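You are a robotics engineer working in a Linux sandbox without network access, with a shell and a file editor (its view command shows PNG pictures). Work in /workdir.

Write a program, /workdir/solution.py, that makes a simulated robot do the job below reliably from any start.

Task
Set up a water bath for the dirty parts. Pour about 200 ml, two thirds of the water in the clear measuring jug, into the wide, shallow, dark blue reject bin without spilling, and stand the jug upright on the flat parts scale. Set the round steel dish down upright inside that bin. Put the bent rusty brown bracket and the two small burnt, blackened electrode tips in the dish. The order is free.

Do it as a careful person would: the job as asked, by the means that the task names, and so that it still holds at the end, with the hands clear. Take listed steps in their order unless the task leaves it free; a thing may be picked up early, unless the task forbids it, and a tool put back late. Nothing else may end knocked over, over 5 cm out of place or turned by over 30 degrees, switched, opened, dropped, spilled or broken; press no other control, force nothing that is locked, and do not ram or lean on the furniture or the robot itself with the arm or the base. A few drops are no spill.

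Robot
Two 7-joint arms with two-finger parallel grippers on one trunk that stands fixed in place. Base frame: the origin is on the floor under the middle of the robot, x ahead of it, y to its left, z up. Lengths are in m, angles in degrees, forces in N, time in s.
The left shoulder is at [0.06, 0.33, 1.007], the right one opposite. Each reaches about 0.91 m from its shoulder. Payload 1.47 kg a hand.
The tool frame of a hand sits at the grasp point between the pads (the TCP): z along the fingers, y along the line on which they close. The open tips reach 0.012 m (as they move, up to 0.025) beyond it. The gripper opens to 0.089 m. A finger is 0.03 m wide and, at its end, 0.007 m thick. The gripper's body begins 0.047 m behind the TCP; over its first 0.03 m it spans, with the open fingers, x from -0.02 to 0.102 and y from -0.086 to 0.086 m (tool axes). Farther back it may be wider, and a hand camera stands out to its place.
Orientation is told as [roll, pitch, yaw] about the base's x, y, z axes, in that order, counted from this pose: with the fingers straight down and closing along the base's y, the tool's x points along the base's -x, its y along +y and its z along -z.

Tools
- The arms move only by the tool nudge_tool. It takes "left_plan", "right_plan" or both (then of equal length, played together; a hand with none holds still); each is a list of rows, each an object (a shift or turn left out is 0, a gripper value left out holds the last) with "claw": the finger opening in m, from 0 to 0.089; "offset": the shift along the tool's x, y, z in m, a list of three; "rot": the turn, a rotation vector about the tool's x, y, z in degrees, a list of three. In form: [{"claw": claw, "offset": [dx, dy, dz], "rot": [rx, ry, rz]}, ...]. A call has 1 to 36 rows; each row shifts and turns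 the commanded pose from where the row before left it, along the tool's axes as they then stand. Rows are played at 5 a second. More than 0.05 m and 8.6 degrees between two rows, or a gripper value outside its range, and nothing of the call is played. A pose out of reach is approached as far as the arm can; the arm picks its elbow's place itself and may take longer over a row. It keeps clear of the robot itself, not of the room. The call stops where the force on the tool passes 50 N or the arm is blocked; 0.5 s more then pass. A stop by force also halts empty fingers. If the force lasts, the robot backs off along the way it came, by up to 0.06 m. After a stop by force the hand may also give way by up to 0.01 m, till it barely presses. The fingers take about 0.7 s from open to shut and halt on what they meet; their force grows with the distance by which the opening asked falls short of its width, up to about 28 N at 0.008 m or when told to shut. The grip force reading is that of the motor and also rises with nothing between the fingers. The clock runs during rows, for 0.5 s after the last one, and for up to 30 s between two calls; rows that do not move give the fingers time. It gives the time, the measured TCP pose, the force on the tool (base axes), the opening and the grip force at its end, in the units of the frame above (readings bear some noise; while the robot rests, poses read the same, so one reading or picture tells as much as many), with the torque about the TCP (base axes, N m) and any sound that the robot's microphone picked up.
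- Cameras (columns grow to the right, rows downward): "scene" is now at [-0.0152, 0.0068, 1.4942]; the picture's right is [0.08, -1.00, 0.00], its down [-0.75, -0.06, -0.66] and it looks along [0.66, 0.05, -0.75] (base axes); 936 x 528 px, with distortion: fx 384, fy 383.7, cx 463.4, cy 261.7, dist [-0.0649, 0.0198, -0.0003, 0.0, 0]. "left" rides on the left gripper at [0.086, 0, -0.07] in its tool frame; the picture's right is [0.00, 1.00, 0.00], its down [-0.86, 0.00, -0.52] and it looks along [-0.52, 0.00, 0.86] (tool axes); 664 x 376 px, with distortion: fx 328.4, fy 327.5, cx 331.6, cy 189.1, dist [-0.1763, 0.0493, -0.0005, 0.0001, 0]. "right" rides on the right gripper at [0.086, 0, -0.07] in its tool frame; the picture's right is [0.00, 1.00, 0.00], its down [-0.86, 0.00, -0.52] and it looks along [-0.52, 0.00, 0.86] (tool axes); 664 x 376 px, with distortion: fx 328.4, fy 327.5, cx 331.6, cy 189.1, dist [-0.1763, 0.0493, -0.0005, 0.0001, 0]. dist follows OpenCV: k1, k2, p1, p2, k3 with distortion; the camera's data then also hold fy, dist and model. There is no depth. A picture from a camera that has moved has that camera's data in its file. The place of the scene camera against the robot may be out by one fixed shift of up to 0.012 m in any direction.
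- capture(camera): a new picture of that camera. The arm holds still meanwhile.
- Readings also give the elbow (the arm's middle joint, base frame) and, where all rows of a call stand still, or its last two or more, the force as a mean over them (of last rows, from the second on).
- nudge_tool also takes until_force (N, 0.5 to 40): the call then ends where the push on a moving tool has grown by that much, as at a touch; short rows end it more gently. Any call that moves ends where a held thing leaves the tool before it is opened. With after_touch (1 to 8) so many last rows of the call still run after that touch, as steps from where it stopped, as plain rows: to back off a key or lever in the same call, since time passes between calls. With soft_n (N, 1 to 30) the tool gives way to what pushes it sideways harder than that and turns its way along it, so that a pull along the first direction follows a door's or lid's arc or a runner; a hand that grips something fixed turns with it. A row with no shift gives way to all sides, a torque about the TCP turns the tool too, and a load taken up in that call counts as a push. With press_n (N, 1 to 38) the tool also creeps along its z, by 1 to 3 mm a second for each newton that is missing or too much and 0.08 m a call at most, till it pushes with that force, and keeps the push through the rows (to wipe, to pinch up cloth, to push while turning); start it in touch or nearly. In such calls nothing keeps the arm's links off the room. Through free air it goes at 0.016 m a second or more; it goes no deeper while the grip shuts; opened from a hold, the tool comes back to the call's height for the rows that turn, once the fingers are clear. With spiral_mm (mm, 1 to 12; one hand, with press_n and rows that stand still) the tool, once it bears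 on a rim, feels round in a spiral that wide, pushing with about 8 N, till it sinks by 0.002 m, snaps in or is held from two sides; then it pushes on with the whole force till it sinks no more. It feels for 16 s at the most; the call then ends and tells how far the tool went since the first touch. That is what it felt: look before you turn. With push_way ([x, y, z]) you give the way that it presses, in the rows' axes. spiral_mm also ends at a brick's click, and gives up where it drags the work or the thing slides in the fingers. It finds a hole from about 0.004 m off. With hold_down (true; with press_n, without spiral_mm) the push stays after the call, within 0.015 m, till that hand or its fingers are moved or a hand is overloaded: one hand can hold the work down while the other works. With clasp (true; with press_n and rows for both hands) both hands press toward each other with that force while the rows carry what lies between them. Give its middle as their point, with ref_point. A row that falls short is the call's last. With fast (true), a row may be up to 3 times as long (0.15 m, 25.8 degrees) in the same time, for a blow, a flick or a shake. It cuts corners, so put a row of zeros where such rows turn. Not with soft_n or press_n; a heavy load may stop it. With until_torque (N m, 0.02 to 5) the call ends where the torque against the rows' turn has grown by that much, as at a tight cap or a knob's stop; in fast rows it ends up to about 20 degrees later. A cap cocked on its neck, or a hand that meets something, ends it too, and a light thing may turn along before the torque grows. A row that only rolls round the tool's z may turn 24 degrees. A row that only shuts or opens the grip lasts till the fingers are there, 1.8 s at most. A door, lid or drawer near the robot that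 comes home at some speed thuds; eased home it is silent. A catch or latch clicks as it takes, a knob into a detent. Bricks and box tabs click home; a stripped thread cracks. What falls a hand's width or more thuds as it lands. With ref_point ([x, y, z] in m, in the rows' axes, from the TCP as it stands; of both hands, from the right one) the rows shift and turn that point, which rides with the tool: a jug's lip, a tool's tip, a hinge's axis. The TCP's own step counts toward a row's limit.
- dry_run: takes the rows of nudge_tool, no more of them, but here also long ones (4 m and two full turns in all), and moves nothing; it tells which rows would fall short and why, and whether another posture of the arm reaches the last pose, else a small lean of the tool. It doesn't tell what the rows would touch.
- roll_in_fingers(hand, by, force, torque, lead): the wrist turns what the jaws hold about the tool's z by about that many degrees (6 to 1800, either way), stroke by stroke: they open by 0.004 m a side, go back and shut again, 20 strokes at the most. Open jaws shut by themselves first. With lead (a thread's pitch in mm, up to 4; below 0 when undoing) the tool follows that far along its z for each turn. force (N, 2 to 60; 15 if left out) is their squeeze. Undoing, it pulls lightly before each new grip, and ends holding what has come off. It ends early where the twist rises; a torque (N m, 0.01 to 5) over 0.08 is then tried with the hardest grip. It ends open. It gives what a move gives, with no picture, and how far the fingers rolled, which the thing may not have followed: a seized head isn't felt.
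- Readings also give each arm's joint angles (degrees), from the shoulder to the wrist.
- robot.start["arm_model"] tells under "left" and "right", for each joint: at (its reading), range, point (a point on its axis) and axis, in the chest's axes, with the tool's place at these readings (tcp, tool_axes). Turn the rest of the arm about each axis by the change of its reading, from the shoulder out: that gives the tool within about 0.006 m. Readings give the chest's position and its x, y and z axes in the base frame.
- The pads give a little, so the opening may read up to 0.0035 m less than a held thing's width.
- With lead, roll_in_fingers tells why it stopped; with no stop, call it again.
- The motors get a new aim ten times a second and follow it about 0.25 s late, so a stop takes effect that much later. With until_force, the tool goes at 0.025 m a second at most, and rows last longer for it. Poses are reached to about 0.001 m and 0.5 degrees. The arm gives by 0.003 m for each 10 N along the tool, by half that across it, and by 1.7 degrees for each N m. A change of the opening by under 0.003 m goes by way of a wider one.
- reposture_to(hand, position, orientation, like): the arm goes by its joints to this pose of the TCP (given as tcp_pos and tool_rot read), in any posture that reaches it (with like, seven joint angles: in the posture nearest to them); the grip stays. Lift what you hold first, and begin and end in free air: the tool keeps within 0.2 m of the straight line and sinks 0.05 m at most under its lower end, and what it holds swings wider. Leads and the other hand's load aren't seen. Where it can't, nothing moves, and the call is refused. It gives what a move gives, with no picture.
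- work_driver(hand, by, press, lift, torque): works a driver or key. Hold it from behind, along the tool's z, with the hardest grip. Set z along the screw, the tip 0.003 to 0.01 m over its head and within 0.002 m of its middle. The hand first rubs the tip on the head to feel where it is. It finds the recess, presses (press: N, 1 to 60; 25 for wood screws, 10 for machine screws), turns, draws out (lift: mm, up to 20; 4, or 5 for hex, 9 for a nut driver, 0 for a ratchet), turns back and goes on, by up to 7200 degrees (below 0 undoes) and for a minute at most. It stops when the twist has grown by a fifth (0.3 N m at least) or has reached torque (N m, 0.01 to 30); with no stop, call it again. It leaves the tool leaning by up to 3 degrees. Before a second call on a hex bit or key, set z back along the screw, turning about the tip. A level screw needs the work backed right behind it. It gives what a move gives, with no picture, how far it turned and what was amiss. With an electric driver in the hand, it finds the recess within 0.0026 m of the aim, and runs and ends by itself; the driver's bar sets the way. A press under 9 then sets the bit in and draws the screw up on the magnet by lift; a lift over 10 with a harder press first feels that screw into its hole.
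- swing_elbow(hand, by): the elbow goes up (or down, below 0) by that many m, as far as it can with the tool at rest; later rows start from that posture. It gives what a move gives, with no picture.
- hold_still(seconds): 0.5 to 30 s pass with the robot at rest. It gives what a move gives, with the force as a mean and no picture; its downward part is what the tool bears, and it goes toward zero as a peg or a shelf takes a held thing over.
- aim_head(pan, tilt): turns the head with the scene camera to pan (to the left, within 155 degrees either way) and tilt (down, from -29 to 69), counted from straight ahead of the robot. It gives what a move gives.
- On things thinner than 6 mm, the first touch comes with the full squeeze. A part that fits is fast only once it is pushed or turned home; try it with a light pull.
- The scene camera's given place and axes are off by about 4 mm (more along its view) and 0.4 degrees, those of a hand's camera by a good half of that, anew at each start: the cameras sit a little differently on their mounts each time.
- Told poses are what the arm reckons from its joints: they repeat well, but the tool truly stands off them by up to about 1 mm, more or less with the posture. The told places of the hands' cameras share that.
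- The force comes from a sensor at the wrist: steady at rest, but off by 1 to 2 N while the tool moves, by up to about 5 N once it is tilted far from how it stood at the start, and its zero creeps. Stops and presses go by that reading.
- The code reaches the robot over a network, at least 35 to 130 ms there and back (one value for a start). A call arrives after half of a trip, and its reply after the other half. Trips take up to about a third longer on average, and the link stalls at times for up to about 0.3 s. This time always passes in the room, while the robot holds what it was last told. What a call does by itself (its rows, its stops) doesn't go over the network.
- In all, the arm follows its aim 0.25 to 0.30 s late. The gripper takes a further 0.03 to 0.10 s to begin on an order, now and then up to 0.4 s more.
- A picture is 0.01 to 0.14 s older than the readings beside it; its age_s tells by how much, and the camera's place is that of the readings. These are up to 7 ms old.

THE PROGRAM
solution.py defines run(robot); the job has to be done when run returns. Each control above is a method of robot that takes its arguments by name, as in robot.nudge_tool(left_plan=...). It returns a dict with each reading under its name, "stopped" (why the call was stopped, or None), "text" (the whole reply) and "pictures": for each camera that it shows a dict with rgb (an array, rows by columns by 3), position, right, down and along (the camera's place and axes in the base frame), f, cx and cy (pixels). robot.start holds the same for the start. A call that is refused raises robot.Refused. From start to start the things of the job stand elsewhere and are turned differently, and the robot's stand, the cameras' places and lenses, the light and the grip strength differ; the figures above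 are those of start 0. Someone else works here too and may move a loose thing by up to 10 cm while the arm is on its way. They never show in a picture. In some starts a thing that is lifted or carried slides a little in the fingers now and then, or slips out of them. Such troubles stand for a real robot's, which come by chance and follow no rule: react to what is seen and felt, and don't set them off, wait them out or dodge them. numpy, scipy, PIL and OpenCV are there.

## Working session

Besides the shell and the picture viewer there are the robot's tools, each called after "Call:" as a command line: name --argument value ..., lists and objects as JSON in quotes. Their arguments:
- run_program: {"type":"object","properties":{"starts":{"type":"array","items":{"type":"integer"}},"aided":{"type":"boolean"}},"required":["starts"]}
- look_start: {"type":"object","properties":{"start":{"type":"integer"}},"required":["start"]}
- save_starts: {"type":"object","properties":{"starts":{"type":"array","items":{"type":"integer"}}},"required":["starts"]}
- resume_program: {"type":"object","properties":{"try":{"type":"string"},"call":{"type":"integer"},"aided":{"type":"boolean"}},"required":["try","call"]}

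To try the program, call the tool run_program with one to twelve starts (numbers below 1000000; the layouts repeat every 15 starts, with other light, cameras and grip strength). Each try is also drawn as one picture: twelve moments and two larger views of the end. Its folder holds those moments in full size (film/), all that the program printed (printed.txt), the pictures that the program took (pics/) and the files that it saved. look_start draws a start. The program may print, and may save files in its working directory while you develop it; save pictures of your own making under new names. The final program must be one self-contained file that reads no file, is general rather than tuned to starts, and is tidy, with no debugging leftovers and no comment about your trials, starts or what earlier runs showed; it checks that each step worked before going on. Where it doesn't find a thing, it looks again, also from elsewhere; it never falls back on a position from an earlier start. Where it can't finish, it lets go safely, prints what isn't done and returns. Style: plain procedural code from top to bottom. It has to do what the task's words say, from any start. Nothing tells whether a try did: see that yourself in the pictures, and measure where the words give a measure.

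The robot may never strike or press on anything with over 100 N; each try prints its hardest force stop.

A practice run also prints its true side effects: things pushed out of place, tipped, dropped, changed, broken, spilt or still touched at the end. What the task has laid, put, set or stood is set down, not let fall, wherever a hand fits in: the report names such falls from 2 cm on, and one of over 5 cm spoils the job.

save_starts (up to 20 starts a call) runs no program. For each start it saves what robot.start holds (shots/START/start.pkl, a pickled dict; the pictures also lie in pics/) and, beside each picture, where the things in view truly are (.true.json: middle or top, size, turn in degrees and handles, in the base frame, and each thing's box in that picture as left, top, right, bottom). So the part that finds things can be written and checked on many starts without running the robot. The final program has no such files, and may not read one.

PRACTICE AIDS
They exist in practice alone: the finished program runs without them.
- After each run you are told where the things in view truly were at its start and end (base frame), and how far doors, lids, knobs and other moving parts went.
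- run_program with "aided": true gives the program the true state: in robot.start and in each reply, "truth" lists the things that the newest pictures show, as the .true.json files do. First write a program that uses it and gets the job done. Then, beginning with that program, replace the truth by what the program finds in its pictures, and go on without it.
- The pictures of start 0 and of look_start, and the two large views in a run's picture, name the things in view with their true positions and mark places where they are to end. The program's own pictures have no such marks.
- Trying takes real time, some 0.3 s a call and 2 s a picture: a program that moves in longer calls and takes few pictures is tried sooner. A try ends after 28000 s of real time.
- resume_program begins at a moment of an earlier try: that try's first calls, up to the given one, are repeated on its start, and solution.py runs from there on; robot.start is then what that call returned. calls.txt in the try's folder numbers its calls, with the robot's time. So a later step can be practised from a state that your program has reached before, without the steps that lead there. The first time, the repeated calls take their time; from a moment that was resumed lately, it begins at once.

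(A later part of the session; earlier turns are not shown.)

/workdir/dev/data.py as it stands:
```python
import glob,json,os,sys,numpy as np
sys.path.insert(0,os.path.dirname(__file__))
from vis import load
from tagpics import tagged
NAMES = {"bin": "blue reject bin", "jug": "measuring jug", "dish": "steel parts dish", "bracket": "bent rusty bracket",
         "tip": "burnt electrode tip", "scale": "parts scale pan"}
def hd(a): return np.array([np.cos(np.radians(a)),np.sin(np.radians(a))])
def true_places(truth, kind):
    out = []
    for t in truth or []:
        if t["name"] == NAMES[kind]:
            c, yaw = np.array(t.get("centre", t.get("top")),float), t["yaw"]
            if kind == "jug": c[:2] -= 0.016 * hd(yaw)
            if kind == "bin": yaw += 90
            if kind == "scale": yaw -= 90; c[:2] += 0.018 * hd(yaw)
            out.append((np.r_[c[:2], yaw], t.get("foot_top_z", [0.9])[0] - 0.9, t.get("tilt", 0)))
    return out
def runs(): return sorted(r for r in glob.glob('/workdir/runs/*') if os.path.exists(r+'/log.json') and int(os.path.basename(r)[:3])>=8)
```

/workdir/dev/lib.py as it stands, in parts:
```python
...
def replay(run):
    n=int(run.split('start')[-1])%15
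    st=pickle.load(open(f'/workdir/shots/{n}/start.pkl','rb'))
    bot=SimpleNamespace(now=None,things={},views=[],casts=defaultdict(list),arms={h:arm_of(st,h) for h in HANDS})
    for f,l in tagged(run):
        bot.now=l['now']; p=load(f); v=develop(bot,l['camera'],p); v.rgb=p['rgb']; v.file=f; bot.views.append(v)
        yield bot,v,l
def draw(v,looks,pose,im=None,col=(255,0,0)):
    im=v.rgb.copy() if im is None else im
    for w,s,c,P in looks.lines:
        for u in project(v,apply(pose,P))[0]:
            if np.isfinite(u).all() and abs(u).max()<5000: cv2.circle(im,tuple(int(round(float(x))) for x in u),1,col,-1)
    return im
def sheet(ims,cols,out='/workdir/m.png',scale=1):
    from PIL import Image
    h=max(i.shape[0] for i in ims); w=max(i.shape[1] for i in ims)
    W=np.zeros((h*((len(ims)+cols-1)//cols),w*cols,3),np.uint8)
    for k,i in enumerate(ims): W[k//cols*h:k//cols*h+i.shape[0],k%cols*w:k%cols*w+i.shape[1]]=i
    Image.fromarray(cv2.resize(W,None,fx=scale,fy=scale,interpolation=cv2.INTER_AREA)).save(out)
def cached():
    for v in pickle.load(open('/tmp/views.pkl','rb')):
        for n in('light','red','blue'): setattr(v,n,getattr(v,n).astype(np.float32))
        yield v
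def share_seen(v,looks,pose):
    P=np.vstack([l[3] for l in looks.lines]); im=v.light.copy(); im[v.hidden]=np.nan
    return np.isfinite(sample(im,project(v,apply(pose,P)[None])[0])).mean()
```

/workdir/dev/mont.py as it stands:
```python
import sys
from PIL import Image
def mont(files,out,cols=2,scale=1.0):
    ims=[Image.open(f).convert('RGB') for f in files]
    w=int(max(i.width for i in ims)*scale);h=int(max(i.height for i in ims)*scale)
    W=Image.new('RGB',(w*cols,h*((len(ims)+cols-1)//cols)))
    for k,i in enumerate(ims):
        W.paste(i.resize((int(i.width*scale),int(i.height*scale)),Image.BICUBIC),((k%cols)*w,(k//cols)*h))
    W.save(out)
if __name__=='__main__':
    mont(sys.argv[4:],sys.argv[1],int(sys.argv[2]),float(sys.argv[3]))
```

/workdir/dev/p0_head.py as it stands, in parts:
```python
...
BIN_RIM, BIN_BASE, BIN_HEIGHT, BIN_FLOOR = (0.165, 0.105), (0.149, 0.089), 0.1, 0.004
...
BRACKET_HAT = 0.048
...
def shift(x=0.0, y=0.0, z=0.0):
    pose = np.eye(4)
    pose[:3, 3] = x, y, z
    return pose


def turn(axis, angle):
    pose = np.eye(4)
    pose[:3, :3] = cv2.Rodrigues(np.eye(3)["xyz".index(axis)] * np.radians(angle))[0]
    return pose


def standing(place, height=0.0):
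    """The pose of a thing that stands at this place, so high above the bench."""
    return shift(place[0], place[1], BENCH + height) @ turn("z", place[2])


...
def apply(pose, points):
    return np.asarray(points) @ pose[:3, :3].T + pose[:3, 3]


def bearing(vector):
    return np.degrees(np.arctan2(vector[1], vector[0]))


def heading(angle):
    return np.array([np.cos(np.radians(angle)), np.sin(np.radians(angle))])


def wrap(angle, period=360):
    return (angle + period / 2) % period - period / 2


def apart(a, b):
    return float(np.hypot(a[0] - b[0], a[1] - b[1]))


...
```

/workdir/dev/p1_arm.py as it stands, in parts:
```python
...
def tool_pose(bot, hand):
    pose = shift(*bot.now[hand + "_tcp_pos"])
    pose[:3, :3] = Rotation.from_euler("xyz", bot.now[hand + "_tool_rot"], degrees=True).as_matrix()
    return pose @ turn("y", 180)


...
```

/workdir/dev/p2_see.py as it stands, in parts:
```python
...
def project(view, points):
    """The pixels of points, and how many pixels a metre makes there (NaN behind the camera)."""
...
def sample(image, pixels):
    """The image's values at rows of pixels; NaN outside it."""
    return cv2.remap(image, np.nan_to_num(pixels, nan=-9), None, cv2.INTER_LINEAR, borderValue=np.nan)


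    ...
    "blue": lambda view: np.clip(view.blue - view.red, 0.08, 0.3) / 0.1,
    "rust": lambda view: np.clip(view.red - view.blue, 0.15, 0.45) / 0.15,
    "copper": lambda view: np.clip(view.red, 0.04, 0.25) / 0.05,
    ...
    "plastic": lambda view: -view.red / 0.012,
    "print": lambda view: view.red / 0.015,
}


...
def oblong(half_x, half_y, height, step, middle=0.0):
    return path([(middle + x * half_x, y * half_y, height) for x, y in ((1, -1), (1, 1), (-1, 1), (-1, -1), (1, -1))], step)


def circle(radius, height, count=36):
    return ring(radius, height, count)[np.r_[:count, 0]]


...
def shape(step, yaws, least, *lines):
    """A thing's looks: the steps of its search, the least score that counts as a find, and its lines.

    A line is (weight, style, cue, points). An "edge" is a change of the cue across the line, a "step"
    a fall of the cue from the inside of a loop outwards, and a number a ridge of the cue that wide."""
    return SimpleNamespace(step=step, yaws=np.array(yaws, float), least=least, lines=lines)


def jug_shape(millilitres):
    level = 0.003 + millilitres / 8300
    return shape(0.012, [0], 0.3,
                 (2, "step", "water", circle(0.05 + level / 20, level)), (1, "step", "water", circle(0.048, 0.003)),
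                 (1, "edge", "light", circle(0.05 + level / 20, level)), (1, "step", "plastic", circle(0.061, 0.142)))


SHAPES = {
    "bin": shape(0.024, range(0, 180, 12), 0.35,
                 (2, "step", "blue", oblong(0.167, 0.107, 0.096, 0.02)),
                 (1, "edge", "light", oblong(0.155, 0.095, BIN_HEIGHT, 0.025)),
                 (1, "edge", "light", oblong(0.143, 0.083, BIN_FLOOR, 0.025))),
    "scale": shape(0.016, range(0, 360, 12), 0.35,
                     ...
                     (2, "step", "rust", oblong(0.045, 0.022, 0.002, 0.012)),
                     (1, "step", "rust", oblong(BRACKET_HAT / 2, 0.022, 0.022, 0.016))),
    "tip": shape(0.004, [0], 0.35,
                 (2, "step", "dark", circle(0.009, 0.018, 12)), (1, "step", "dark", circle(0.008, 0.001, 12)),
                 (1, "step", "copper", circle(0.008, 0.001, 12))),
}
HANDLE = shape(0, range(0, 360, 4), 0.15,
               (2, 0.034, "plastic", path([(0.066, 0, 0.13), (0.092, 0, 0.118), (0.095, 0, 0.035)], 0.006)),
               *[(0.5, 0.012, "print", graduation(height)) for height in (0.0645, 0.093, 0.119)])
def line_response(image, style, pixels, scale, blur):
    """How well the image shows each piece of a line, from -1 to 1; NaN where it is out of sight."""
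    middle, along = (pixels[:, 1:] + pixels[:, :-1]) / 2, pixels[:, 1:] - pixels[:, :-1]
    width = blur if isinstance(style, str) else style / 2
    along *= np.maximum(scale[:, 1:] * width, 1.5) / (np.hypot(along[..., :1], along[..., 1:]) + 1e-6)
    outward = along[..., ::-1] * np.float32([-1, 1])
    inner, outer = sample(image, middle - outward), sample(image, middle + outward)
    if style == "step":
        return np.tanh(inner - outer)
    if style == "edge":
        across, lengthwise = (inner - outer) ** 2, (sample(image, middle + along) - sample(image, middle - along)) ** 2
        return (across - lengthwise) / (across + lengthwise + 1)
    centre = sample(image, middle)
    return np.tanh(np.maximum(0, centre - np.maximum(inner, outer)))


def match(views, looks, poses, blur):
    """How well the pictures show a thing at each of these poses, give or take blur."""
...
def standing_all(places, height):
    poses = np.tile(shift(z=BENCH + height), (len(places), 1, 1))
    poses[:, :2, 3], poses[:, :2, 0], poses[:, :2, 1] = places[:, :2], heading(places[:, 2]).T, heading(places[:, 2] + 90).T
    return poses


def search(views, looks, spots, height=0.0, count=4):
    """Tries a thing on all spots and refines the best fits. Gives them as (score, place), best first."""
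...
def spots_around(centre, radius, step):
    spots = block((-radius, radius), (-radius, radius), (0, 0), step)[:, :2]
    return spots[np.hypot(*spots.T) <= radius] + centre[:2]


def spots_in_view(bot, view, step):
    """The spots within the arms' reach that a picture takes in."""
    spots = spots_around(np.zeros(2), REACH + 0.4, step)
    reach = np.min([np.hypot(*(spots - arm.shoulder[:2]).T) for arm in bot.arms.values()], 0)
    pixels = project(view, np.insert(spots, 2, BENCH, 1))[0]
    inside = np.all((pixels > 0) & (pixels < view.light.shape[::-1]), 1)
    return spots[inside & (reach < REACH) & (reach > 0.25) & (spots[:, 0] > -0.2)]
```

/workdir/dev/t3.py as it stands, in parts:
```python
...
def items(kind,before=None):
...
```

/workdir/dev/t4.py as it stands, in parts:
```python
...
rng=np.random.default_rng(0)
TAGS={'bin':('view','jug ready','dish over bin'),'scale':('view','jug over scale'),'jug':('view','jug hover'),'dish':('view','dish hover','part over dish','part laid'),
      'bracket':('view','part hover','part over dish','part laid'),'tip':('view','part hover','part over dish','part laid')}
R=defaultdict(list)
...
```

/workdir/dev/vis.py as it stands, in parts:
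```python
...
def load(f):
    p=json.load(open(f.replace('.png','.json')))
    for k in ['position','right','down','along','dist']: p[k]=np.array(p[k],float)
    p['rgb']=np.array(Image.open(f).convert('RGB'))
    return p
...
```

```bash
cd /workdir/dev; python3 - <<'EOF'
s=open('p2_see.py').read()
s=s.replace("oblong(0.167, 0.107, 0.096, 0.02)","oblong(0.176, 0.116, 0.094, 0.02)").replace("oblong(0.155, 0.095, BIN_HEIGHT, 0.025)","oblong(0.162, 0.102, BIN_HEIGHT, 0.025)").replace("oblong(0.143, 0.083, BIN_FLOOR, 0.025)","oblong(*BIN_BASE, BIN_FLOOR, 0.025)")
open('p2_see.py','w').write(s)
EOF
python3 t4.py bin; python3 t2.py bin | cut -c1-900
cat > t6.py <<'EOF'
# jug yaw
from lib import *
import warnings; warnings.simplefilter('ignore')
G=defaultdict(list)
for v in cached():
    if v.k<9 and v.l['tag'] in('view','jug hover') and true_places(v.l['truth'],'jug'): G[v.run].append(v)
for run,vs in G.items():
    pl=true_places(vs[-1].l['truth'],'jug')[0][0]; out=[]
    for sel in ([vs[-3]],[vs[-2]],[vs[-1]],vs[-3:-1],vs[-3:]):
        s,p=search(sel,SHAPES['jug'],spots_around(pl,0.05,0.012))[0]
        P=np.column_stack([np.tile(p[:2],(90,1)),HANDLE.yaws]); sc=match(sel,HANDLE,standing_all(P,0),0.003)
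        y=HANDLE.yaws[sc.argmax()]; out.append(f"{apart(p,pl)*1000:.0f}mm {wrap(y-pl[2]):.0f}d {sc.max():.2f}/{sc[abs(wrap(HANDLE.yaws-y))>25].max():.2f}")
    print(run[-2:],' | '.join(out))
EOF
python3 t6.py
```

```text
('bin', 'dish over bin', False) 7 score [0.34 0.34 0.37] mm [3.4 6.2 6.5] deg 2.0 false [0.27 0.3  0.31] bad: []
('bin', 'jug ready', False) 8 score [0.   0.   0.22] mm [4.4 5.7 5.8] deg 2.2 false [0.2  0.27 0.27] bad: ['t3.12 0.23<0.27 s0.4', '13.12 0.24<0.21 s0.3', '15.12 0.00<0.16 s0.3', '16.12 0.26<0.25 s0.3', '17.12 0.00<0.17 s0.3', '19.12 0.31<0.27 s0.4', '20.12 0.00<0.16 s0.3']
('bin', 'view', False) 29 score [0.   0.   0.73] mm [ 2.7  6.2 10.8] deg 1.1 false [0.49 0.58 0.6 ] bad: ['t3.5 0.33<0.34 s0.8', '17.5 0.00<0.37 s0.6', '19.5 0.00<0.29 s0.6', '20.5 0.00<0.35 s0.7', '21.5 0.00<0.35 s0.7']
bin 0.4s 3.0:0.76/8mm/0 F0.51 | 3.1:0.75/8mm/0 F0.50 | 3.2: F0.34 | 13.0:0.66/17mm/0 F0.38 | 13.1:0.57/21mm/-2 F0.36 | 13.2:0.52/16mm/0 F0.36 | 15.0:0.71/8mm/-1 F0.47 | 15.1:0.73/10mm/-1 F0.47 | 15.2:0.50/11mm/-1 F0.39 | 16.0: F0.33 | 16.1:0.73/12mm/-0 F0.45 | 16.2:0.54/7mm/-1 F0.40 | 17.0:0.74/10mm/-0 F0.51 | 17.1:0.74/10mm/-0 F0.55 | 17.2:0.70/8mm/-1 F0.48 | 19.0:0.70/17mm/-0 F0.52 | 19.1:0.74/17mm/-0 F0.51 | 19.2:0.73/21mm/-0 F0.52 | 20.0:0.68/11mm/-0 F0.44 | 20.1:0.66/6mm/-1 F0.41 | 20.2:0.55/6mm/0 F0.41 | 21.0:0.67/10mm/-1 F0.40 | 21.1:0.67/10mm/-1 F0.36 | 21.2:0.54/9mm/-2 F0.31
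t3 8mm 173d 0.49/0.37 | 6mm 1d 0.59/0.23 | 2mm 1d 0.70/0.26 | 5mm 1d 0.51/0.29 | 4mm 1d 0.54/0.21
13 4mm -2d 0.49/0.24 | 3mm 2d 0.42/0.38 | 4mm 2d 0.41/0.18 | 2mm 2d 0.36/0.20 | 3mm 2d 0.36/0.19
15 2mm -2d 0.54/0.17 | 3mm 6d 0.66/0.25 | 5mm 2d 0.61/0.23 | 2mm 2d 0.50/0.15 | 2mm -2d 0.49/0.16
16 1mm -2d 0.37/0.14 | 3mm 102d 0.41/0.34 | 1mm -2d 0.30/0.13 | 2mm -2d 0.44/0.25 | 1mm -2d 0.39/0.20
17 2mm 0d 0.60/0.13 | 2mm 0d 0.36/0.17 | 1mm 0d 0.49/0.07 | 1mm 0d 0.46/0.13 | 1mm 0d 0.44/0.11
19 4mm 1d 0.33/0.16 | 5mm 1d 0.54/0.21 | 0mm 1d 0.42/0.17 | 4mm 1d 0.46/0.15 | 3mm 1d 0.45/0.11
20 4mm -1d 0.47/0.18 | 4mm -1d 0.37/0.20 | 2mm -1d 0.48/0.12 | 3mm -1d 0.34/0.10 | 2mm -1d 0.37/0.09
21 2mm -3d 0.53/0.22 | 1mm -3d 0.52/0.21 | 3mm 1d 0.78/0.21 | 2mm -3d 0.51/0.16 | 1mm -3d 0.53/0.16
```

```bash
cd /workdir/dev; cat > cache2.py <<'EOF'
from lib import *
out=[]
for run in runs():
    for k,(bot,v,l) in enumerate(replay(run)):
        if l['tag']=='survey' or (l['camera']!='scene' and l['tag'] in('view','part hover','part laid','part over dish')):
            for n in('light','red','blue','bench'): setattr(v,n,getattr(v,n).astype(np.float16))
            v.rgb=None; v.run=run.split('/')[-1]; v.k=k; v.l=l; v.arms=bot.arms; out.append(v)
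    bot.views.clear()
pickle.dump(out,open('/tmp/views2.pkl','wb')); print(len(out))
EOF
python3 cache2.py
cat > t7.py <<'EOF'
# global tip candidates: true and false crops
from lib import *
import warnings; warnings.simplefilter('ignore')
kind=sys.argv[1]; looks=SHAPES[kind]; T=[];F=[]; half={'tip':0.035,'bracket':0.08}[kind]
def crop(v,p,s):
    rgb=load(v.file)['rgb']; u,k=project(v,np.r_[p[:2],0.909]); z=80/(2*half*k[0])
    im=cv2.warpAffine(rgb,np.array([[z,0,40-z*u[0]],[0,z,40-z*u[1]]],float),(80,80),flags=cv2.INTER_CUBIC)
    cv2.putText(im,f"{s:.2f}{v.l['camera'][0]}",(1,10),0,0.38,(255,255,0),1); return im
for v in pickle.load(open('/tmp/views2.pkl','rb')):
    if v.l['tag'] not in('survey','view','part hover'): continue
    for n in('light','red','blue','bench'): setattr(v,n,getattr(v,n).astype(np.float32))
    tr=true_places(v.l['truth'],kind); lim=0.03 if v.l['camera']=='scene' else 0.016
    for s,p in search([v],looks,spots_in_view(v,v,looks.step),count=6):
        near=[t for t in tr if apart(t[0],p)<(lim if kind=='tip' else 0.07) or (t[1]>0.003 and apart(t[0],p)<0.04)]
        if near and near[0][1]>0.003: continue
        if near and apart(near[0][0],p)>lim: continue
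        (T if near else F).append((s,v,p))
    v.light=v.red=v.blue=v.bench=None
T.sort(key=lambda x:x[0]); F.sort(key=lambda x:-x[0])
print(len(T),np.percentile([t[0] for t in T],[0,5,10,25,50]).round(2),[round(f[0],2) for f in F[:50:5]])
sheet([crop(v,p,s) for s,v,p in T[:22]+F[:66]],22)
EOF
python3 t7.py tip
```

```text
155
82 [0.51 0.61 0.65 0.69 0.74] [np.float64(0.78), np.float64(0.72), np.float64(0.71), np.float64(0.69), np.float64(0.66), np.float64(0.65), np.float64(0.64), np.float64(0.63), np.float64(0.62), np.float64(0.62)]
```

View /workdir/m.png

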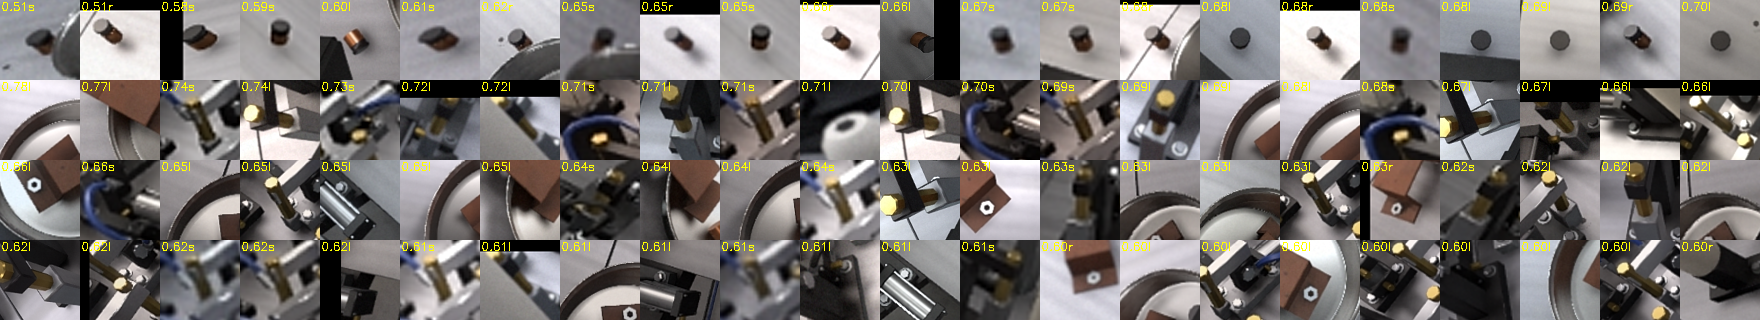

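```bash
cd /workdir/dev; python3 - <<'EOF'
s=open('p2_see.py').read()
s=s.replace('''    "print": lambda view: view.red / 0.015,
''','''    "print": lambda view: view.red / 0.015,
    "bare": lambda view: 3 * view.bench - 1,
''')
s=s.replace('''    width = blur if isinstance(style, str) else style / 2
''','''    if style == "fill":
        return np.tanh(sample(image, middle))
    width = blur if isinstance(style, str) else style / 2
''')
s=s.replace('''                 (1, "step", "copper", circle(0.008, 0.001, 12))),''','''                 (1, "step", "copper", circle(0.008, 0.001, 12)), (1, "edge", "light", circle(0.009, 0.018, 12)),
                 (2, "fill", "bare", circle(0.032, 0.009, 16))),''')
s=s.replace('''(1, "step", "rust", oblong(BRACKET_HAT / 2, 0.022, 0.022, 0.016))),''','''(1, "step", "rust", oblong(BRACKET_HAT / 2, 0.022, 0.022, 0.016)),
                     (1, "fill", "rust", oblong(0.034, 0.011, 0.012, 0.012))),''')
s=s.replace('''np.clip(view.red - view.blue, 0.15, 0.45) / 0.15,''','''np.clip(view.red - np.abs(view.blue + 0.6 * view.red) - 0.14, -0.07, 0.12) / 0.07,''')
open('p2_see.py','w').write(s)
EOF
(python3 t7.py tip; cp ../m.png ../m0.png; python3 t7.py bracket; cp ../m.png ../m1.png; python3 mont.py ../m.png 1 1 ../m0.png ../m1.png) | sed 's/np.float64//g'
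```

```text
124 [0.34 0.49 0.52 0.58 0.66] [(0.71), (0.66), (0.65), (0.63), (0.6), (0.59), (0.58), (0.57), (0.56), (0.55)]
161 [0.16 0.23 0.26 0.36 0.52] [(0.36), (0.26), (0.12), (0.04), (0.03), (0.01), (0.01), (0.0), (0.0), (0.0)]
```

View /workdir/m.png

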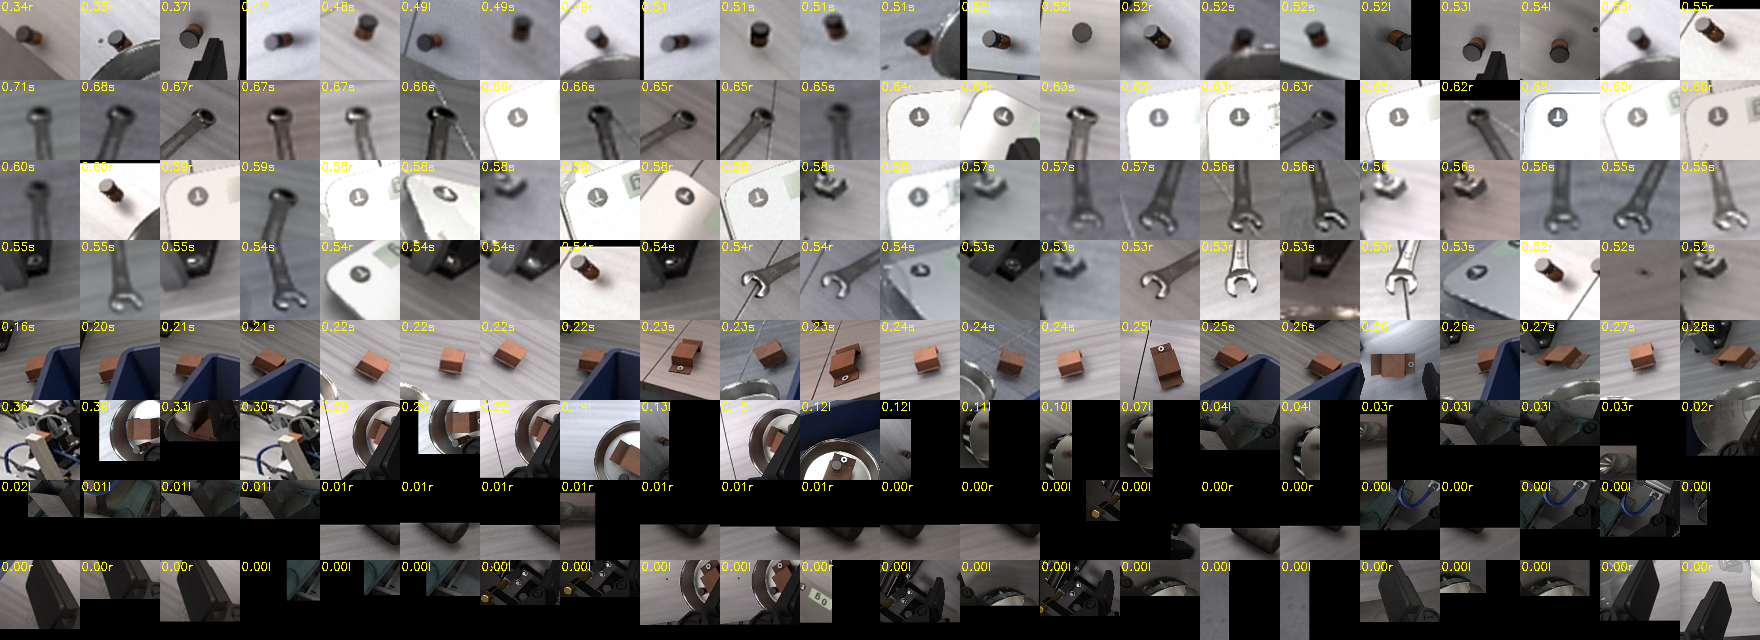

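```bash
cd /workdir/dev; cat > t8.py <<'EOF'
from lib import *
import warnings; warnings.simplefilter('ignore')
G=defaultdict(dict)
for v in cached():
    if v.l['tag'] in('jug hover','jug shut','jug high','jug over scale'): G[v.run][v.l['tag']]=v
def tp(v): return tool_pose(SimpleNamespace(now=v.l['now']),v.l['camera'])
def fit(v,looks,grip):
    T=tp(v); best=np.zeros(3); out=[]
    for step,n in((1,6),(0.5,2),(0.25,2),(0.12,2)):
        P=best+step*np.array(list(product(range(-n*2,n*2+1),range(-n//2,n//2+1),range(-n,n+1))),float)*(1,0.002,0.002)
        poses=np.array([T@turn('y',a)@shift(0,y,z)@np.linalg.inv(grip) for a,y,z in P])
        sc=match([v],looks,poses,max(0.001,0.002*step)); best=P[sc.argmax()]
    return best,sc.max()
ims=[]
for run,d in G.items():
    s=d['jug shut']; pl=true_places(s.l['truth'],'jug')[0][0]; grip=np.linalg.inv(standing(pl))@tp(s); o=[]
    for tag,ml in(('jug shut',300),('jug high',300),('jug over scale',100)):
        v=d[tag]; b,sc=fit(v,jug_shape(ml),grip); t=[x for x in v.l['truth'] if x['name']=='measuring jug'][0]
        inh=apply(np.linalg.inv(tp(v)),t['centre'])
        o.append(f"{b[0]:5.1f}d y{b[1]*1000:4.1f} z{b[2]*1000:4.1f} s{sc:.2f} (tilt {t['tilt']} x{inh[0]*1000:.0f} z{inh[2]*1000:.0f})")
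    v.rgb=load(v.file)['rgb']; ims.append(draw(v,jug_shape(100),tp(v)@turn('y',b[0])@shift(0,b[1],b[2])@np.linalg.inv(grip))[40:330,130:540])
    print(run[-2:],' | '.join(o))
sheet(ims,4)
EOF
python3 t8.py
```

```text
t3   2.8d y 0.8 z-3.5 s0.45 (tilt 0 x14 z52) |   2.4d y 1.0 z-3.0 s0.43 (tilt 0 x14 z51) |   1.5d y 1.0 z-3.2 s0.53 (tilt 1 x15 z52)
13   2.9d y 0.7 z-8.8 s0.46 (tilt 0 x12 z51) |   2.4d y 1.7 z-7.3 s0.47 (tilt 0 x12 z50) |   2.9d y 0.0 z-6.2 s0.25 (tilt 1 x12 z51)
15  -2.6d y-0.3 z-0.8 s0.39 (tilt 0 x14 z51) |  -0.2d y-2.7 z 3.0 s0.33 (tilt 1 x16 z56) |  -7.5d y 1.2 z-0.0 s0.44 (tilt 6 x11 z57)
16   2.4d y 0.5 z-7.2 s0.50 (tilt 1 x-16 z54) |   0.6d y 0.0 z-1.5 s0.54 (tilt 1 x-17 z54) |  -0.6d y 0.0 z 0.8 s0.52 (tilt 1 x-19 z56)
17  -0.6d y 0.0 z 0.5 s0.48 (tilt 0 x0 z51) |  -1.0d y-0.2 z 0.3 s0.53 (tilt 1 x1 z50) |  -1.8d y 0.5 z 5.5 s0.47 (tilt 0 x0 z50)
19   2.2d y-0.5 z-5.7 s0.52 (tilt 1 x-16 z54) |   1.9d y-0.3 z-5.5 s0.50 (tilt 1 x-17 z54) |   0.1d y-0.7 z 0.5 s0.55 (tilt 1 x-17 z54)
20   2.1d y-4.0 z-7.2 s0.45 (tilt 0 x13 z49) |   1.6d y-3.0 z-4.8 s0.50 (tilt 1 x12 z50) |  -0.1d y-2.8 z 1.5 s0.55 (tilt 0 x12 z50)
21  -3.1d y 2.3 z 3.0 s0.43 (tilt 0 x3 z52) |  -3.4d y 2.5 z 5.3 s0.44 (tilt 1 x3 z52) |  -3.0d y 2.7 z 6.2 s0.51 (tilt 1 x3 z52)
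```

View /workdir/m.png

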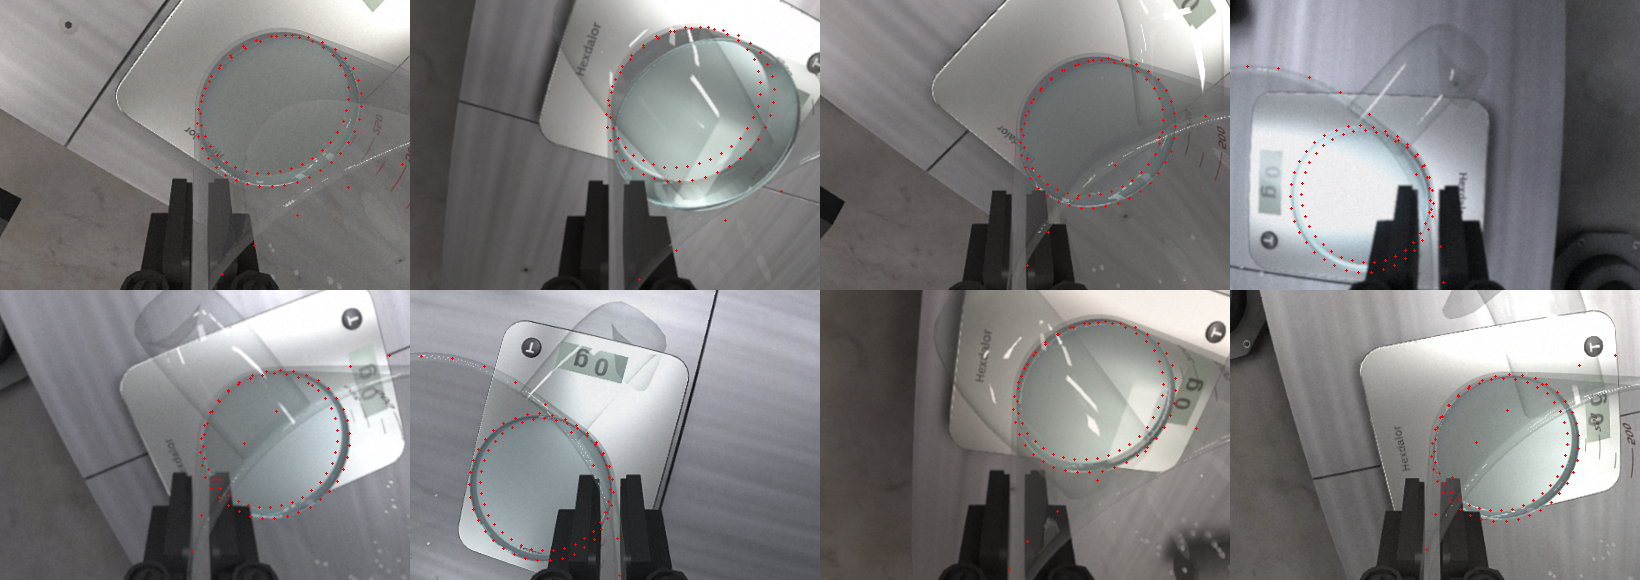

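```bash
cd /workdir/dev; cat > t9.py <<'EOF'
from lib import *
import warnings; warnings.simplefilter('ignore')
TRUE={'t3':112,'13':300,'15':169,'16':105,'17':100,'19':100,'20':87,'21':97}
def level(vs,pl,h):
    s,p=search(vs,jug_shape(200),spots_around(pl,0.03,0.006),h,1)[0]
    MLS=np.arange(40,400,15); P=np.insert(spots_around(p,0.008,0.001),2,0,1)
    sc=np.array([match(vs,jug_shape(ml),standing_all(P,h),0.0015).max() for ml in MLS])
    w=np.maximum(sc-0.9*sc.max(),0); return f"{(w*MLS).sum()/w.sum():.0f}({sc.max():.2f})"
for run in runs():
    o=[];ims=[]; seen=False
    for bot,v,l in replay(run):
        tp=true_places(l['truth'],'jug')
        if l['tag']=='jug over scale': seen=True
        if not tp: continue
        pl,h,t=tp[0]
        if h>0.03 or l['tag'] not in('survey','view','end','dish over bin','jug hover') or share_seen(v,SHAPES['jug'],standing(pl,h))<0.9: continue
        d=v.position-standing(pl,h)[:3,3]; sl=np.degrees(np.arctan2(np.hypot(*d[:2]),d[2]))
        o.append(f"{'after ' if seen else ''}{l['camera'][0]}{sl:.0f}:{level([v],pl,h)}")
    print(run[-2:],TRUE[run[-2:]],' '.join(o))
EOF
python3 t9.py
```

```text
t3 112 s47:204(0.37) s48:261(0.38) r24:313(0.43) r24:312(0.58) r22:309(0.55) after r8:119(0.56) after s55:166(0.53) after s55:169(0.53)
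13 300 s49:214(0.44) s50:210(0.43) r24:337(0.55) r24:306(0.46) r22:340(0.58) after r8:336(0.59) after s52:209(0.48)
15 169 s50:237(0.50) s51:235(0.45) r24:302(0.54) r24:292(0.57) r22:302(0.56) after r8:144(0.54) after s54:178(0.55) after s54:193(0.57)
16 105 s52:240(0.38) s51:239(0.43) s52:218(0.46) l42:234(0.44) l24:299(0.56) l24:291(0.43) after l9:88(0.61) after s54:168(0.61) after s54:176(0.62)
17 100 s47:157(0.45) s48:229(0.41) r24:302(0.60) r24:291(0.58) after r8:68(0.60) after s53:166(0.58) after s53:187(0.55)
19 100 s48:215(0.46) s48:157(0.43) r24:296(0.55) r24:327(0.60) after r9:98(0.60) after s53:179(0.54) after s53:172(0.53)
20 87 s44:236(0.49) s45:249(0.49) r24:308(0.46) r24:291(0.45) r22:325(0.61) after r9:88(0.61) after s50:169(0.60) after s50:173(0.60)
21 97 s48:220(0.47) s49:248(0.48) r24:289(0.55) r24:280(0.57) after r8:54(0.58) after s54:168(0.54) after s54:169(0.55)
```

```bash
cd /workdir/dev; python3 - <<'EOF'
s=open('t9.py').read()
a=s.index("def level"); b=s.index("for run in runs")
s=s[:a]+'''def arc(r,z,a,b): return np.array([(*(r*heading(t)),z) for t in np.linspace(a,b,19)])
def level(vs,pl,h):
    s,p=search(vs,jug_shape(200),spots_around(pl,0.03,0.006),h,1)[0]
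    yaw=bearing(vs[0].position[:2]-p[:2])
    MLS=np.arange(0,450,10); P=np.insert(spots_around(p,0.012,0.0007),2,yaw,1); sc=[]
    foot=match(vs,shape(0,[0],0,(1,'step','water',arc(RB,0.003,-80,80))),standing_all(P,h),0.0015)
    for ml in MLS:
        z=0.003+ml/8300
        sc.append((foot+match(vs,shape(0,[0],0,(1,'step','water',arc(RB+z*0.069,z,100,260))),standing_all(P,h),0.0015)).max()/2)
    sc=np.array(sc); w=np.maximum(sc-0.92*sc.max(),0); return f"{(w*MLS).sum()/w.sum():.0f}({sc.max():.2f})"
RB=0.0495
'''+s[b:]
open('t9.py','w').write(s)
EOF
python3 t9.py
```

```text
t3 112 s47:144(0.75) s48:316(0.66) r24:277(0.73) r24:243(0.73) r22:261(0.76) after r8:156(0.89) after s55:156(0.73) after s55:159(0.71)
13 300 s49:155(0.68) s50:185(0.55) r24:319(0.74) r24:291(0.75) r22:335(0.73) after r8:397(0.71) after s52:170(0.63)
15 169 s50:164(0.61) s51:164(0.58) r24:274(0.75) r24:266(0.73) r22:265(0.69) after r8:203(0.86) after s54:172(0.75) after s54:173(0.72)
16 105 s52:171(0.49) s51:203(0.51) s52:162(0.48) l42:135(0.78) l24:255(0.74) l24:237(0.68) after l9:117(0.93) after s54:138(0.63) after s54:140(0.64)
17 100 s47:156(0.76) s48:155(0.72) r24:234(0.79) r24:224(0.77) after r8:86(0.94) after s53:141(0.65) after s53:151(0.65)
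19 100 s48:190(0.75) s48:151(0.80) r24:245(0.79) r24:248(0.77) after r9:118(0.90) after s53:146(0.60) after s53:146(0.63)
20 87 s44:220(0.73) s45:284(0.67) r24:289(0.72) r24:297(0.72) r22:306(0.71) after r9:115(0.92) after s50:141(0.55) after s50:140(0.54)
21 97 s48:154(0.67) s49:155(0.58) r24:218(0.79) r24:213(0.79) after r8:68(0.94) after s54:137(0.61) after s54:134(0.63)
```

```bash
cd /workdir/dev; cat > t10.py <<'EOF'
from lib import *
import warnings; warnings.simplefilter('ignore')
import PIL; from PIL import Image, ImageDraw, ImageFont
print(PIL.__version__, ImageFont.load_default(40).getname())
TRUE={'t3':272,'13':460,'15':329,'16':265,'17':260,'19':260,'20':247,'21':257}
ims=[]; prev=None; L=[]
for v in cached():
    if prev=='jug over scale' and v.l['tag']=='view':
        pl=true_places(v.l['truth'],'scale')[0][0]
        s,p=search([v],SHAPES['scale'],spots_around(pl,0.03,0.016))[0]
        X,Y=np.meshgrid(np.arange(0.073,0.101,0.0005),np.arange(-0.032,0.032,0.0005),indexing='ij')
        u=project(v,apply(standing(p),np.dstack([X,Y,0*X+0.018])))[0]
        im=sample(v.light+v.red*2/3-v.blue/3,u); L.append((TRUE[v.run[-2:]],im))
        g=np.clip((im-np.percentile(im,2))/(np.percentile(im,90)-np.percentile(im,2))*230,0,255).astype(np.uint8)
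        ims.append(np.dstack([g]*3))
    prev=v.l['tag']
pickle.dump(L,open('/tmp/lcd.pkl','wb'))
for t in("012 g","345 g","678 g","960 g"):
    I=Image.new('RGB',(128,56),(230,230,230)); ImageDraw.Draw(I).text((64,26),t,font=ImageFont.load_default(42),fill=0,anchor='mm',stroke_width=1); ims.append(np.array(I))
sheet(ims,4,scale=3)
EOF
python3 t10.py
```

```text
12.3.0 ('Aileron', 'Regular')
```

View /workdir/m.png

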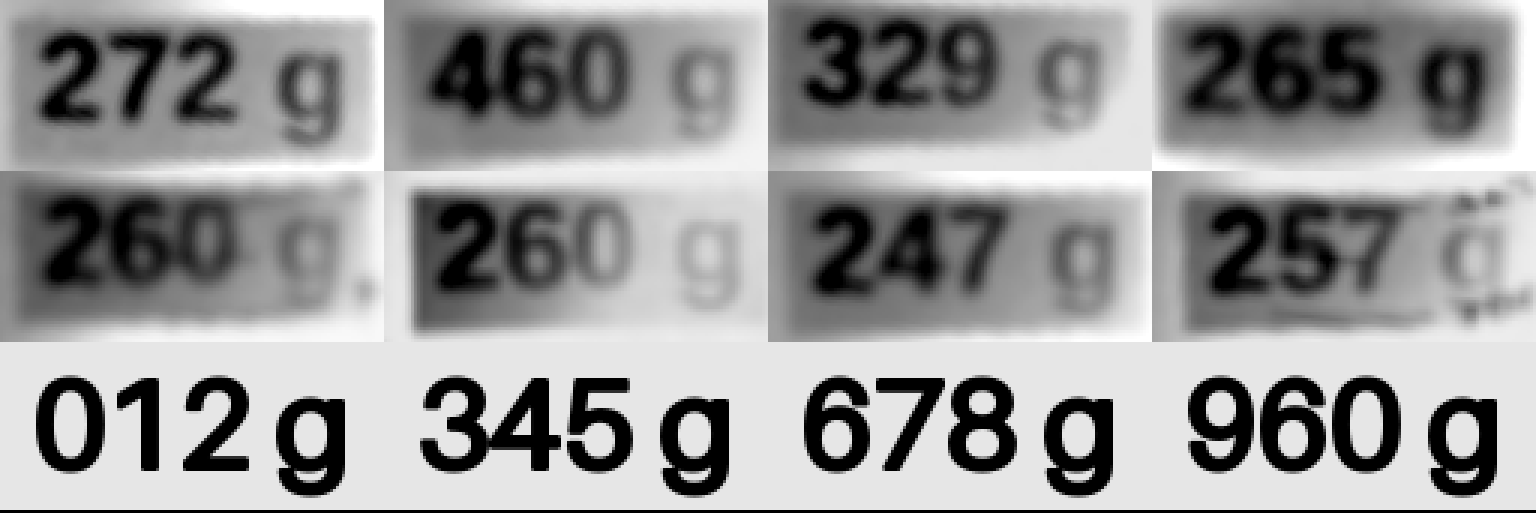

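```bash
cd /workdir/dev; cat > t11.py <<'EOF'
from lib import *
from PIL import Image, ImageDraw, ImageFont
L=pickle.load(open('/tmp/lcd.pkl','rb'))
def band(im,a,b): return cv2.GaussianBlur(im,(0,0),a)-cv2.GaussianBlur(im,(0,0),b)
def read(im,size,sw,sb,pitch,hb):
    im=band(im,0.5,hb); R=[]
    for d in range(10):
        I=Image.new('L',(66,74),255); ImageDraw.Draw(I).text((33,37),str(d),font=ImageFont.load_default(size),fill=0,anchor='mm',stroke_width=sw)
        t=band(np.float32(I),sb,hb)[21:54,22:44]
        R.append(cv2.matchTemplate(im,t,cv2.TM_CCOEFF_NORMED))
    R=np.array(R); C=np.array([R[:,:,k*pitch:k*pitch+30] for k in range(3)])
    y,x=np.unravel_index(C.max(1).sum(0).argmax(),C.shape[2:]); S=C[:,:,y,x]
    return S
for size,sw,sb,pitch,hb in [(38,1,2,22,4),(40,1,2,22,4),(38,1,2,23,4),(38,1,1.5,22,3),(38,1,2,22,6),(36,1,2,22,4),(38,2,2,22,4)]:
    o=[]
    for t,im in L:
        S=read(im,size,sw,sb,pitch,hb); r=int(''.join(map(str,S.argmax(1)))); s=np.sort(S,1)
        o.append(f"{'' if r==t else '!'}{r}({s[:2,-1].min():.2f},{(s[:2,-1]-s[:2,-2]).min():.2f})")
    print(size,sw,sb,pitch,hb,' '.join(o))
EOF
python3 t11.py
```

```text
38 1 2 22 4 272(0.88,0.25) !450(0.78,0.03) 329(0.89,0.18) !255(0.79,0.03) !250(0.77,0.07) !250(0.79,0.03) 247(0.80,0.13) 257(0.83,0.21)
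40 1 2 22 4 272(0.84,0.20) !450(0.75,0.06) 329(0.82,0.16) !255(0.68,0.07) !250(0.66,0.02) !250(0.74,0.03) 247(0.83,0.22) 257(0.76,0.14)
38 1 2 23 4 272(0.90,0.36) !450(0.82,0.03) 329(0.87,0.11) !255(0.79,0.03) !250(0.77,0.07) !250(0.84,0.06) 247(0.89,0.22) 257(0.83,0.21)
38 1 1.5 22 3 272(0.85,0.23) !450(0.72,0.01) 329(0.86,0.13) !255(0.75,0.02) !250(0.74,0.05) !250(0.75,0.00) 247(0.76,0.18) 257(0.81,0.18)
38 1 2 22 6 272(0.89,0.27) !450(0.80,0.05) 329(0.92,0.23) !255(0.79,0.06) !250(0.76,0.08) !250(0.78,0.04) 247(0.85,0.19) 257(0.80,0.19)
36 1 2 22 4 272(0.87,0.27) !450(0.73,0.02) 329(0.88,0.19) !255(0.71,0.02) !280(0.73,0.01) !280(0.79,0.00) 247(0.84,0.09) 257(0.71,0.09)
38 2 2 22 4 272(0.84,0.26) !450(0.73,0.06) 329(0.85,0.15) !255(0.76,0.07) !250(0.75,0.07) !250(0.77,0.05) 247(0.81,0.19) 257(0.78,0.19)
```

```bash
cd /workdir/dev; cat > t11b.py <<'EOF'
from lib import *
L=pickle.load(open('/tmp/lcd.pkl','rb'))
def band(im,a,b): return cv2.GaussianBlur(im,(0,0),a)-cv2.GaussianBlur(im,(0,0),b)
def read(im,font,sc,th,sb,pitch,hb):
    im=band(im,0.5,hb); R=[]
    for d in range(10):
        I=np.full((74,66),255,np.uint8); cv2.putText(I,str(d),(int(round(33-10*sc)),int(round(37+10.5*sc))),font,sc,0,th,cv2.LINE_AA)
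        t=band(np.float32(I),sb,hb)[21:54,22:44]
        R.append(cv2.matchTemplate(im,t,cv2.TM_CCOEFF_NORMED))
    R=np.array(R); C=np.array([R[:,:,k*pitch:k*pitch+30] for k in range(3)])
    y,x=np.unravel_index(C.max(1).sum(0).argmax(),C.shape[2:]); S=C[:,:,y,x]
    return S
for a in [(0,1.1,4,2,22,4),(0,1.15,4,2,22,4),(0,1.1,4,2,23,4),(0,1.05,4,2,23,4),(2,1.1,3,2,23,4),(2,1.15,3,2,23,4),(2,1.1,3,2,23,6)]:
    o=[]
    for t,im in L:
        S=read(im,*a); r=int(''.join(map(str,S.argmax(1)))); s=np.sort(S,1)
        o.append(f"{'' if r==t else '!'}{r}({s[:2,-1].min():.2f},{(s[:2,-1]-s[:2,-2]).min():.2f})")
    print(a,' '.join(o))
EOF
python3 t11b.py
```

```text
(0, 1.1, 4, 2, 22, 4) 272(0.93,0.32) 460(0.71,0.06) !829(0.74,0.00) 265(0.84,0.13) 260(0.82,0.14) 260(0.85,0.10) 247(0.69,0.25) 257(0.67,0.04)
(0, 1.15, 4, 2, 22, 4) 272(0.93,0.36) 460(0.76,0.12) !829(0.70,0.04) 265(0.84,0.20) 260(0.77,0.13) 260(0.82,0.09) 247(0.79,0.21) 257(0.73,0.02)
(0, 1.1, 4, 2, 23, 4) 272(0.93,0.33) 460(0.71,0.12) !829(0.77,0.05) 265(0.85,0.14) 260(0.82,0.14) 260(0.85,0.10) 247(0.69,0.26) 257(0.67,0.04)
(0, 1.05, 4, 2, 23, 4) 272(0.93,0.31) 460(0.69,0.03) !829(0.72,0.05) 265(0.87,0.11) 260(0.79,0.09) 260(0.78,0.08) 247(0.68,0.23) 257(0.67,0.09)
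(2, 1.1, 3, 2, 23, 4) 272(0.90,0.32) 460(0.80,0.07) !829(0.78,0.07) 265(0.83,0.10) 260(0.83,0.11) 260(0.81,0.07) 247(0.81,0.22) 257(0.66,0.06)
(2, 1.15, 3, 2, 23, 4) 272(0.94,0.37) 460(0.83,0.09) !829(0.73,0.09) 265(0.89,0.17) 260(0.85,0.13) 260(0.83,0.06) 247(0.83,0.28) 257(0.74,0.05)
(2, 1.1, 3, 2, 23, 6) 272(0.90,0.26) 460(0.78,0.06) 329(0.74,0.00) 265(0.82,0.08) 260(0.81,0.09) 260(0.74,0.03) 247(0.81,0.16) 257(0.63,0.09)
```

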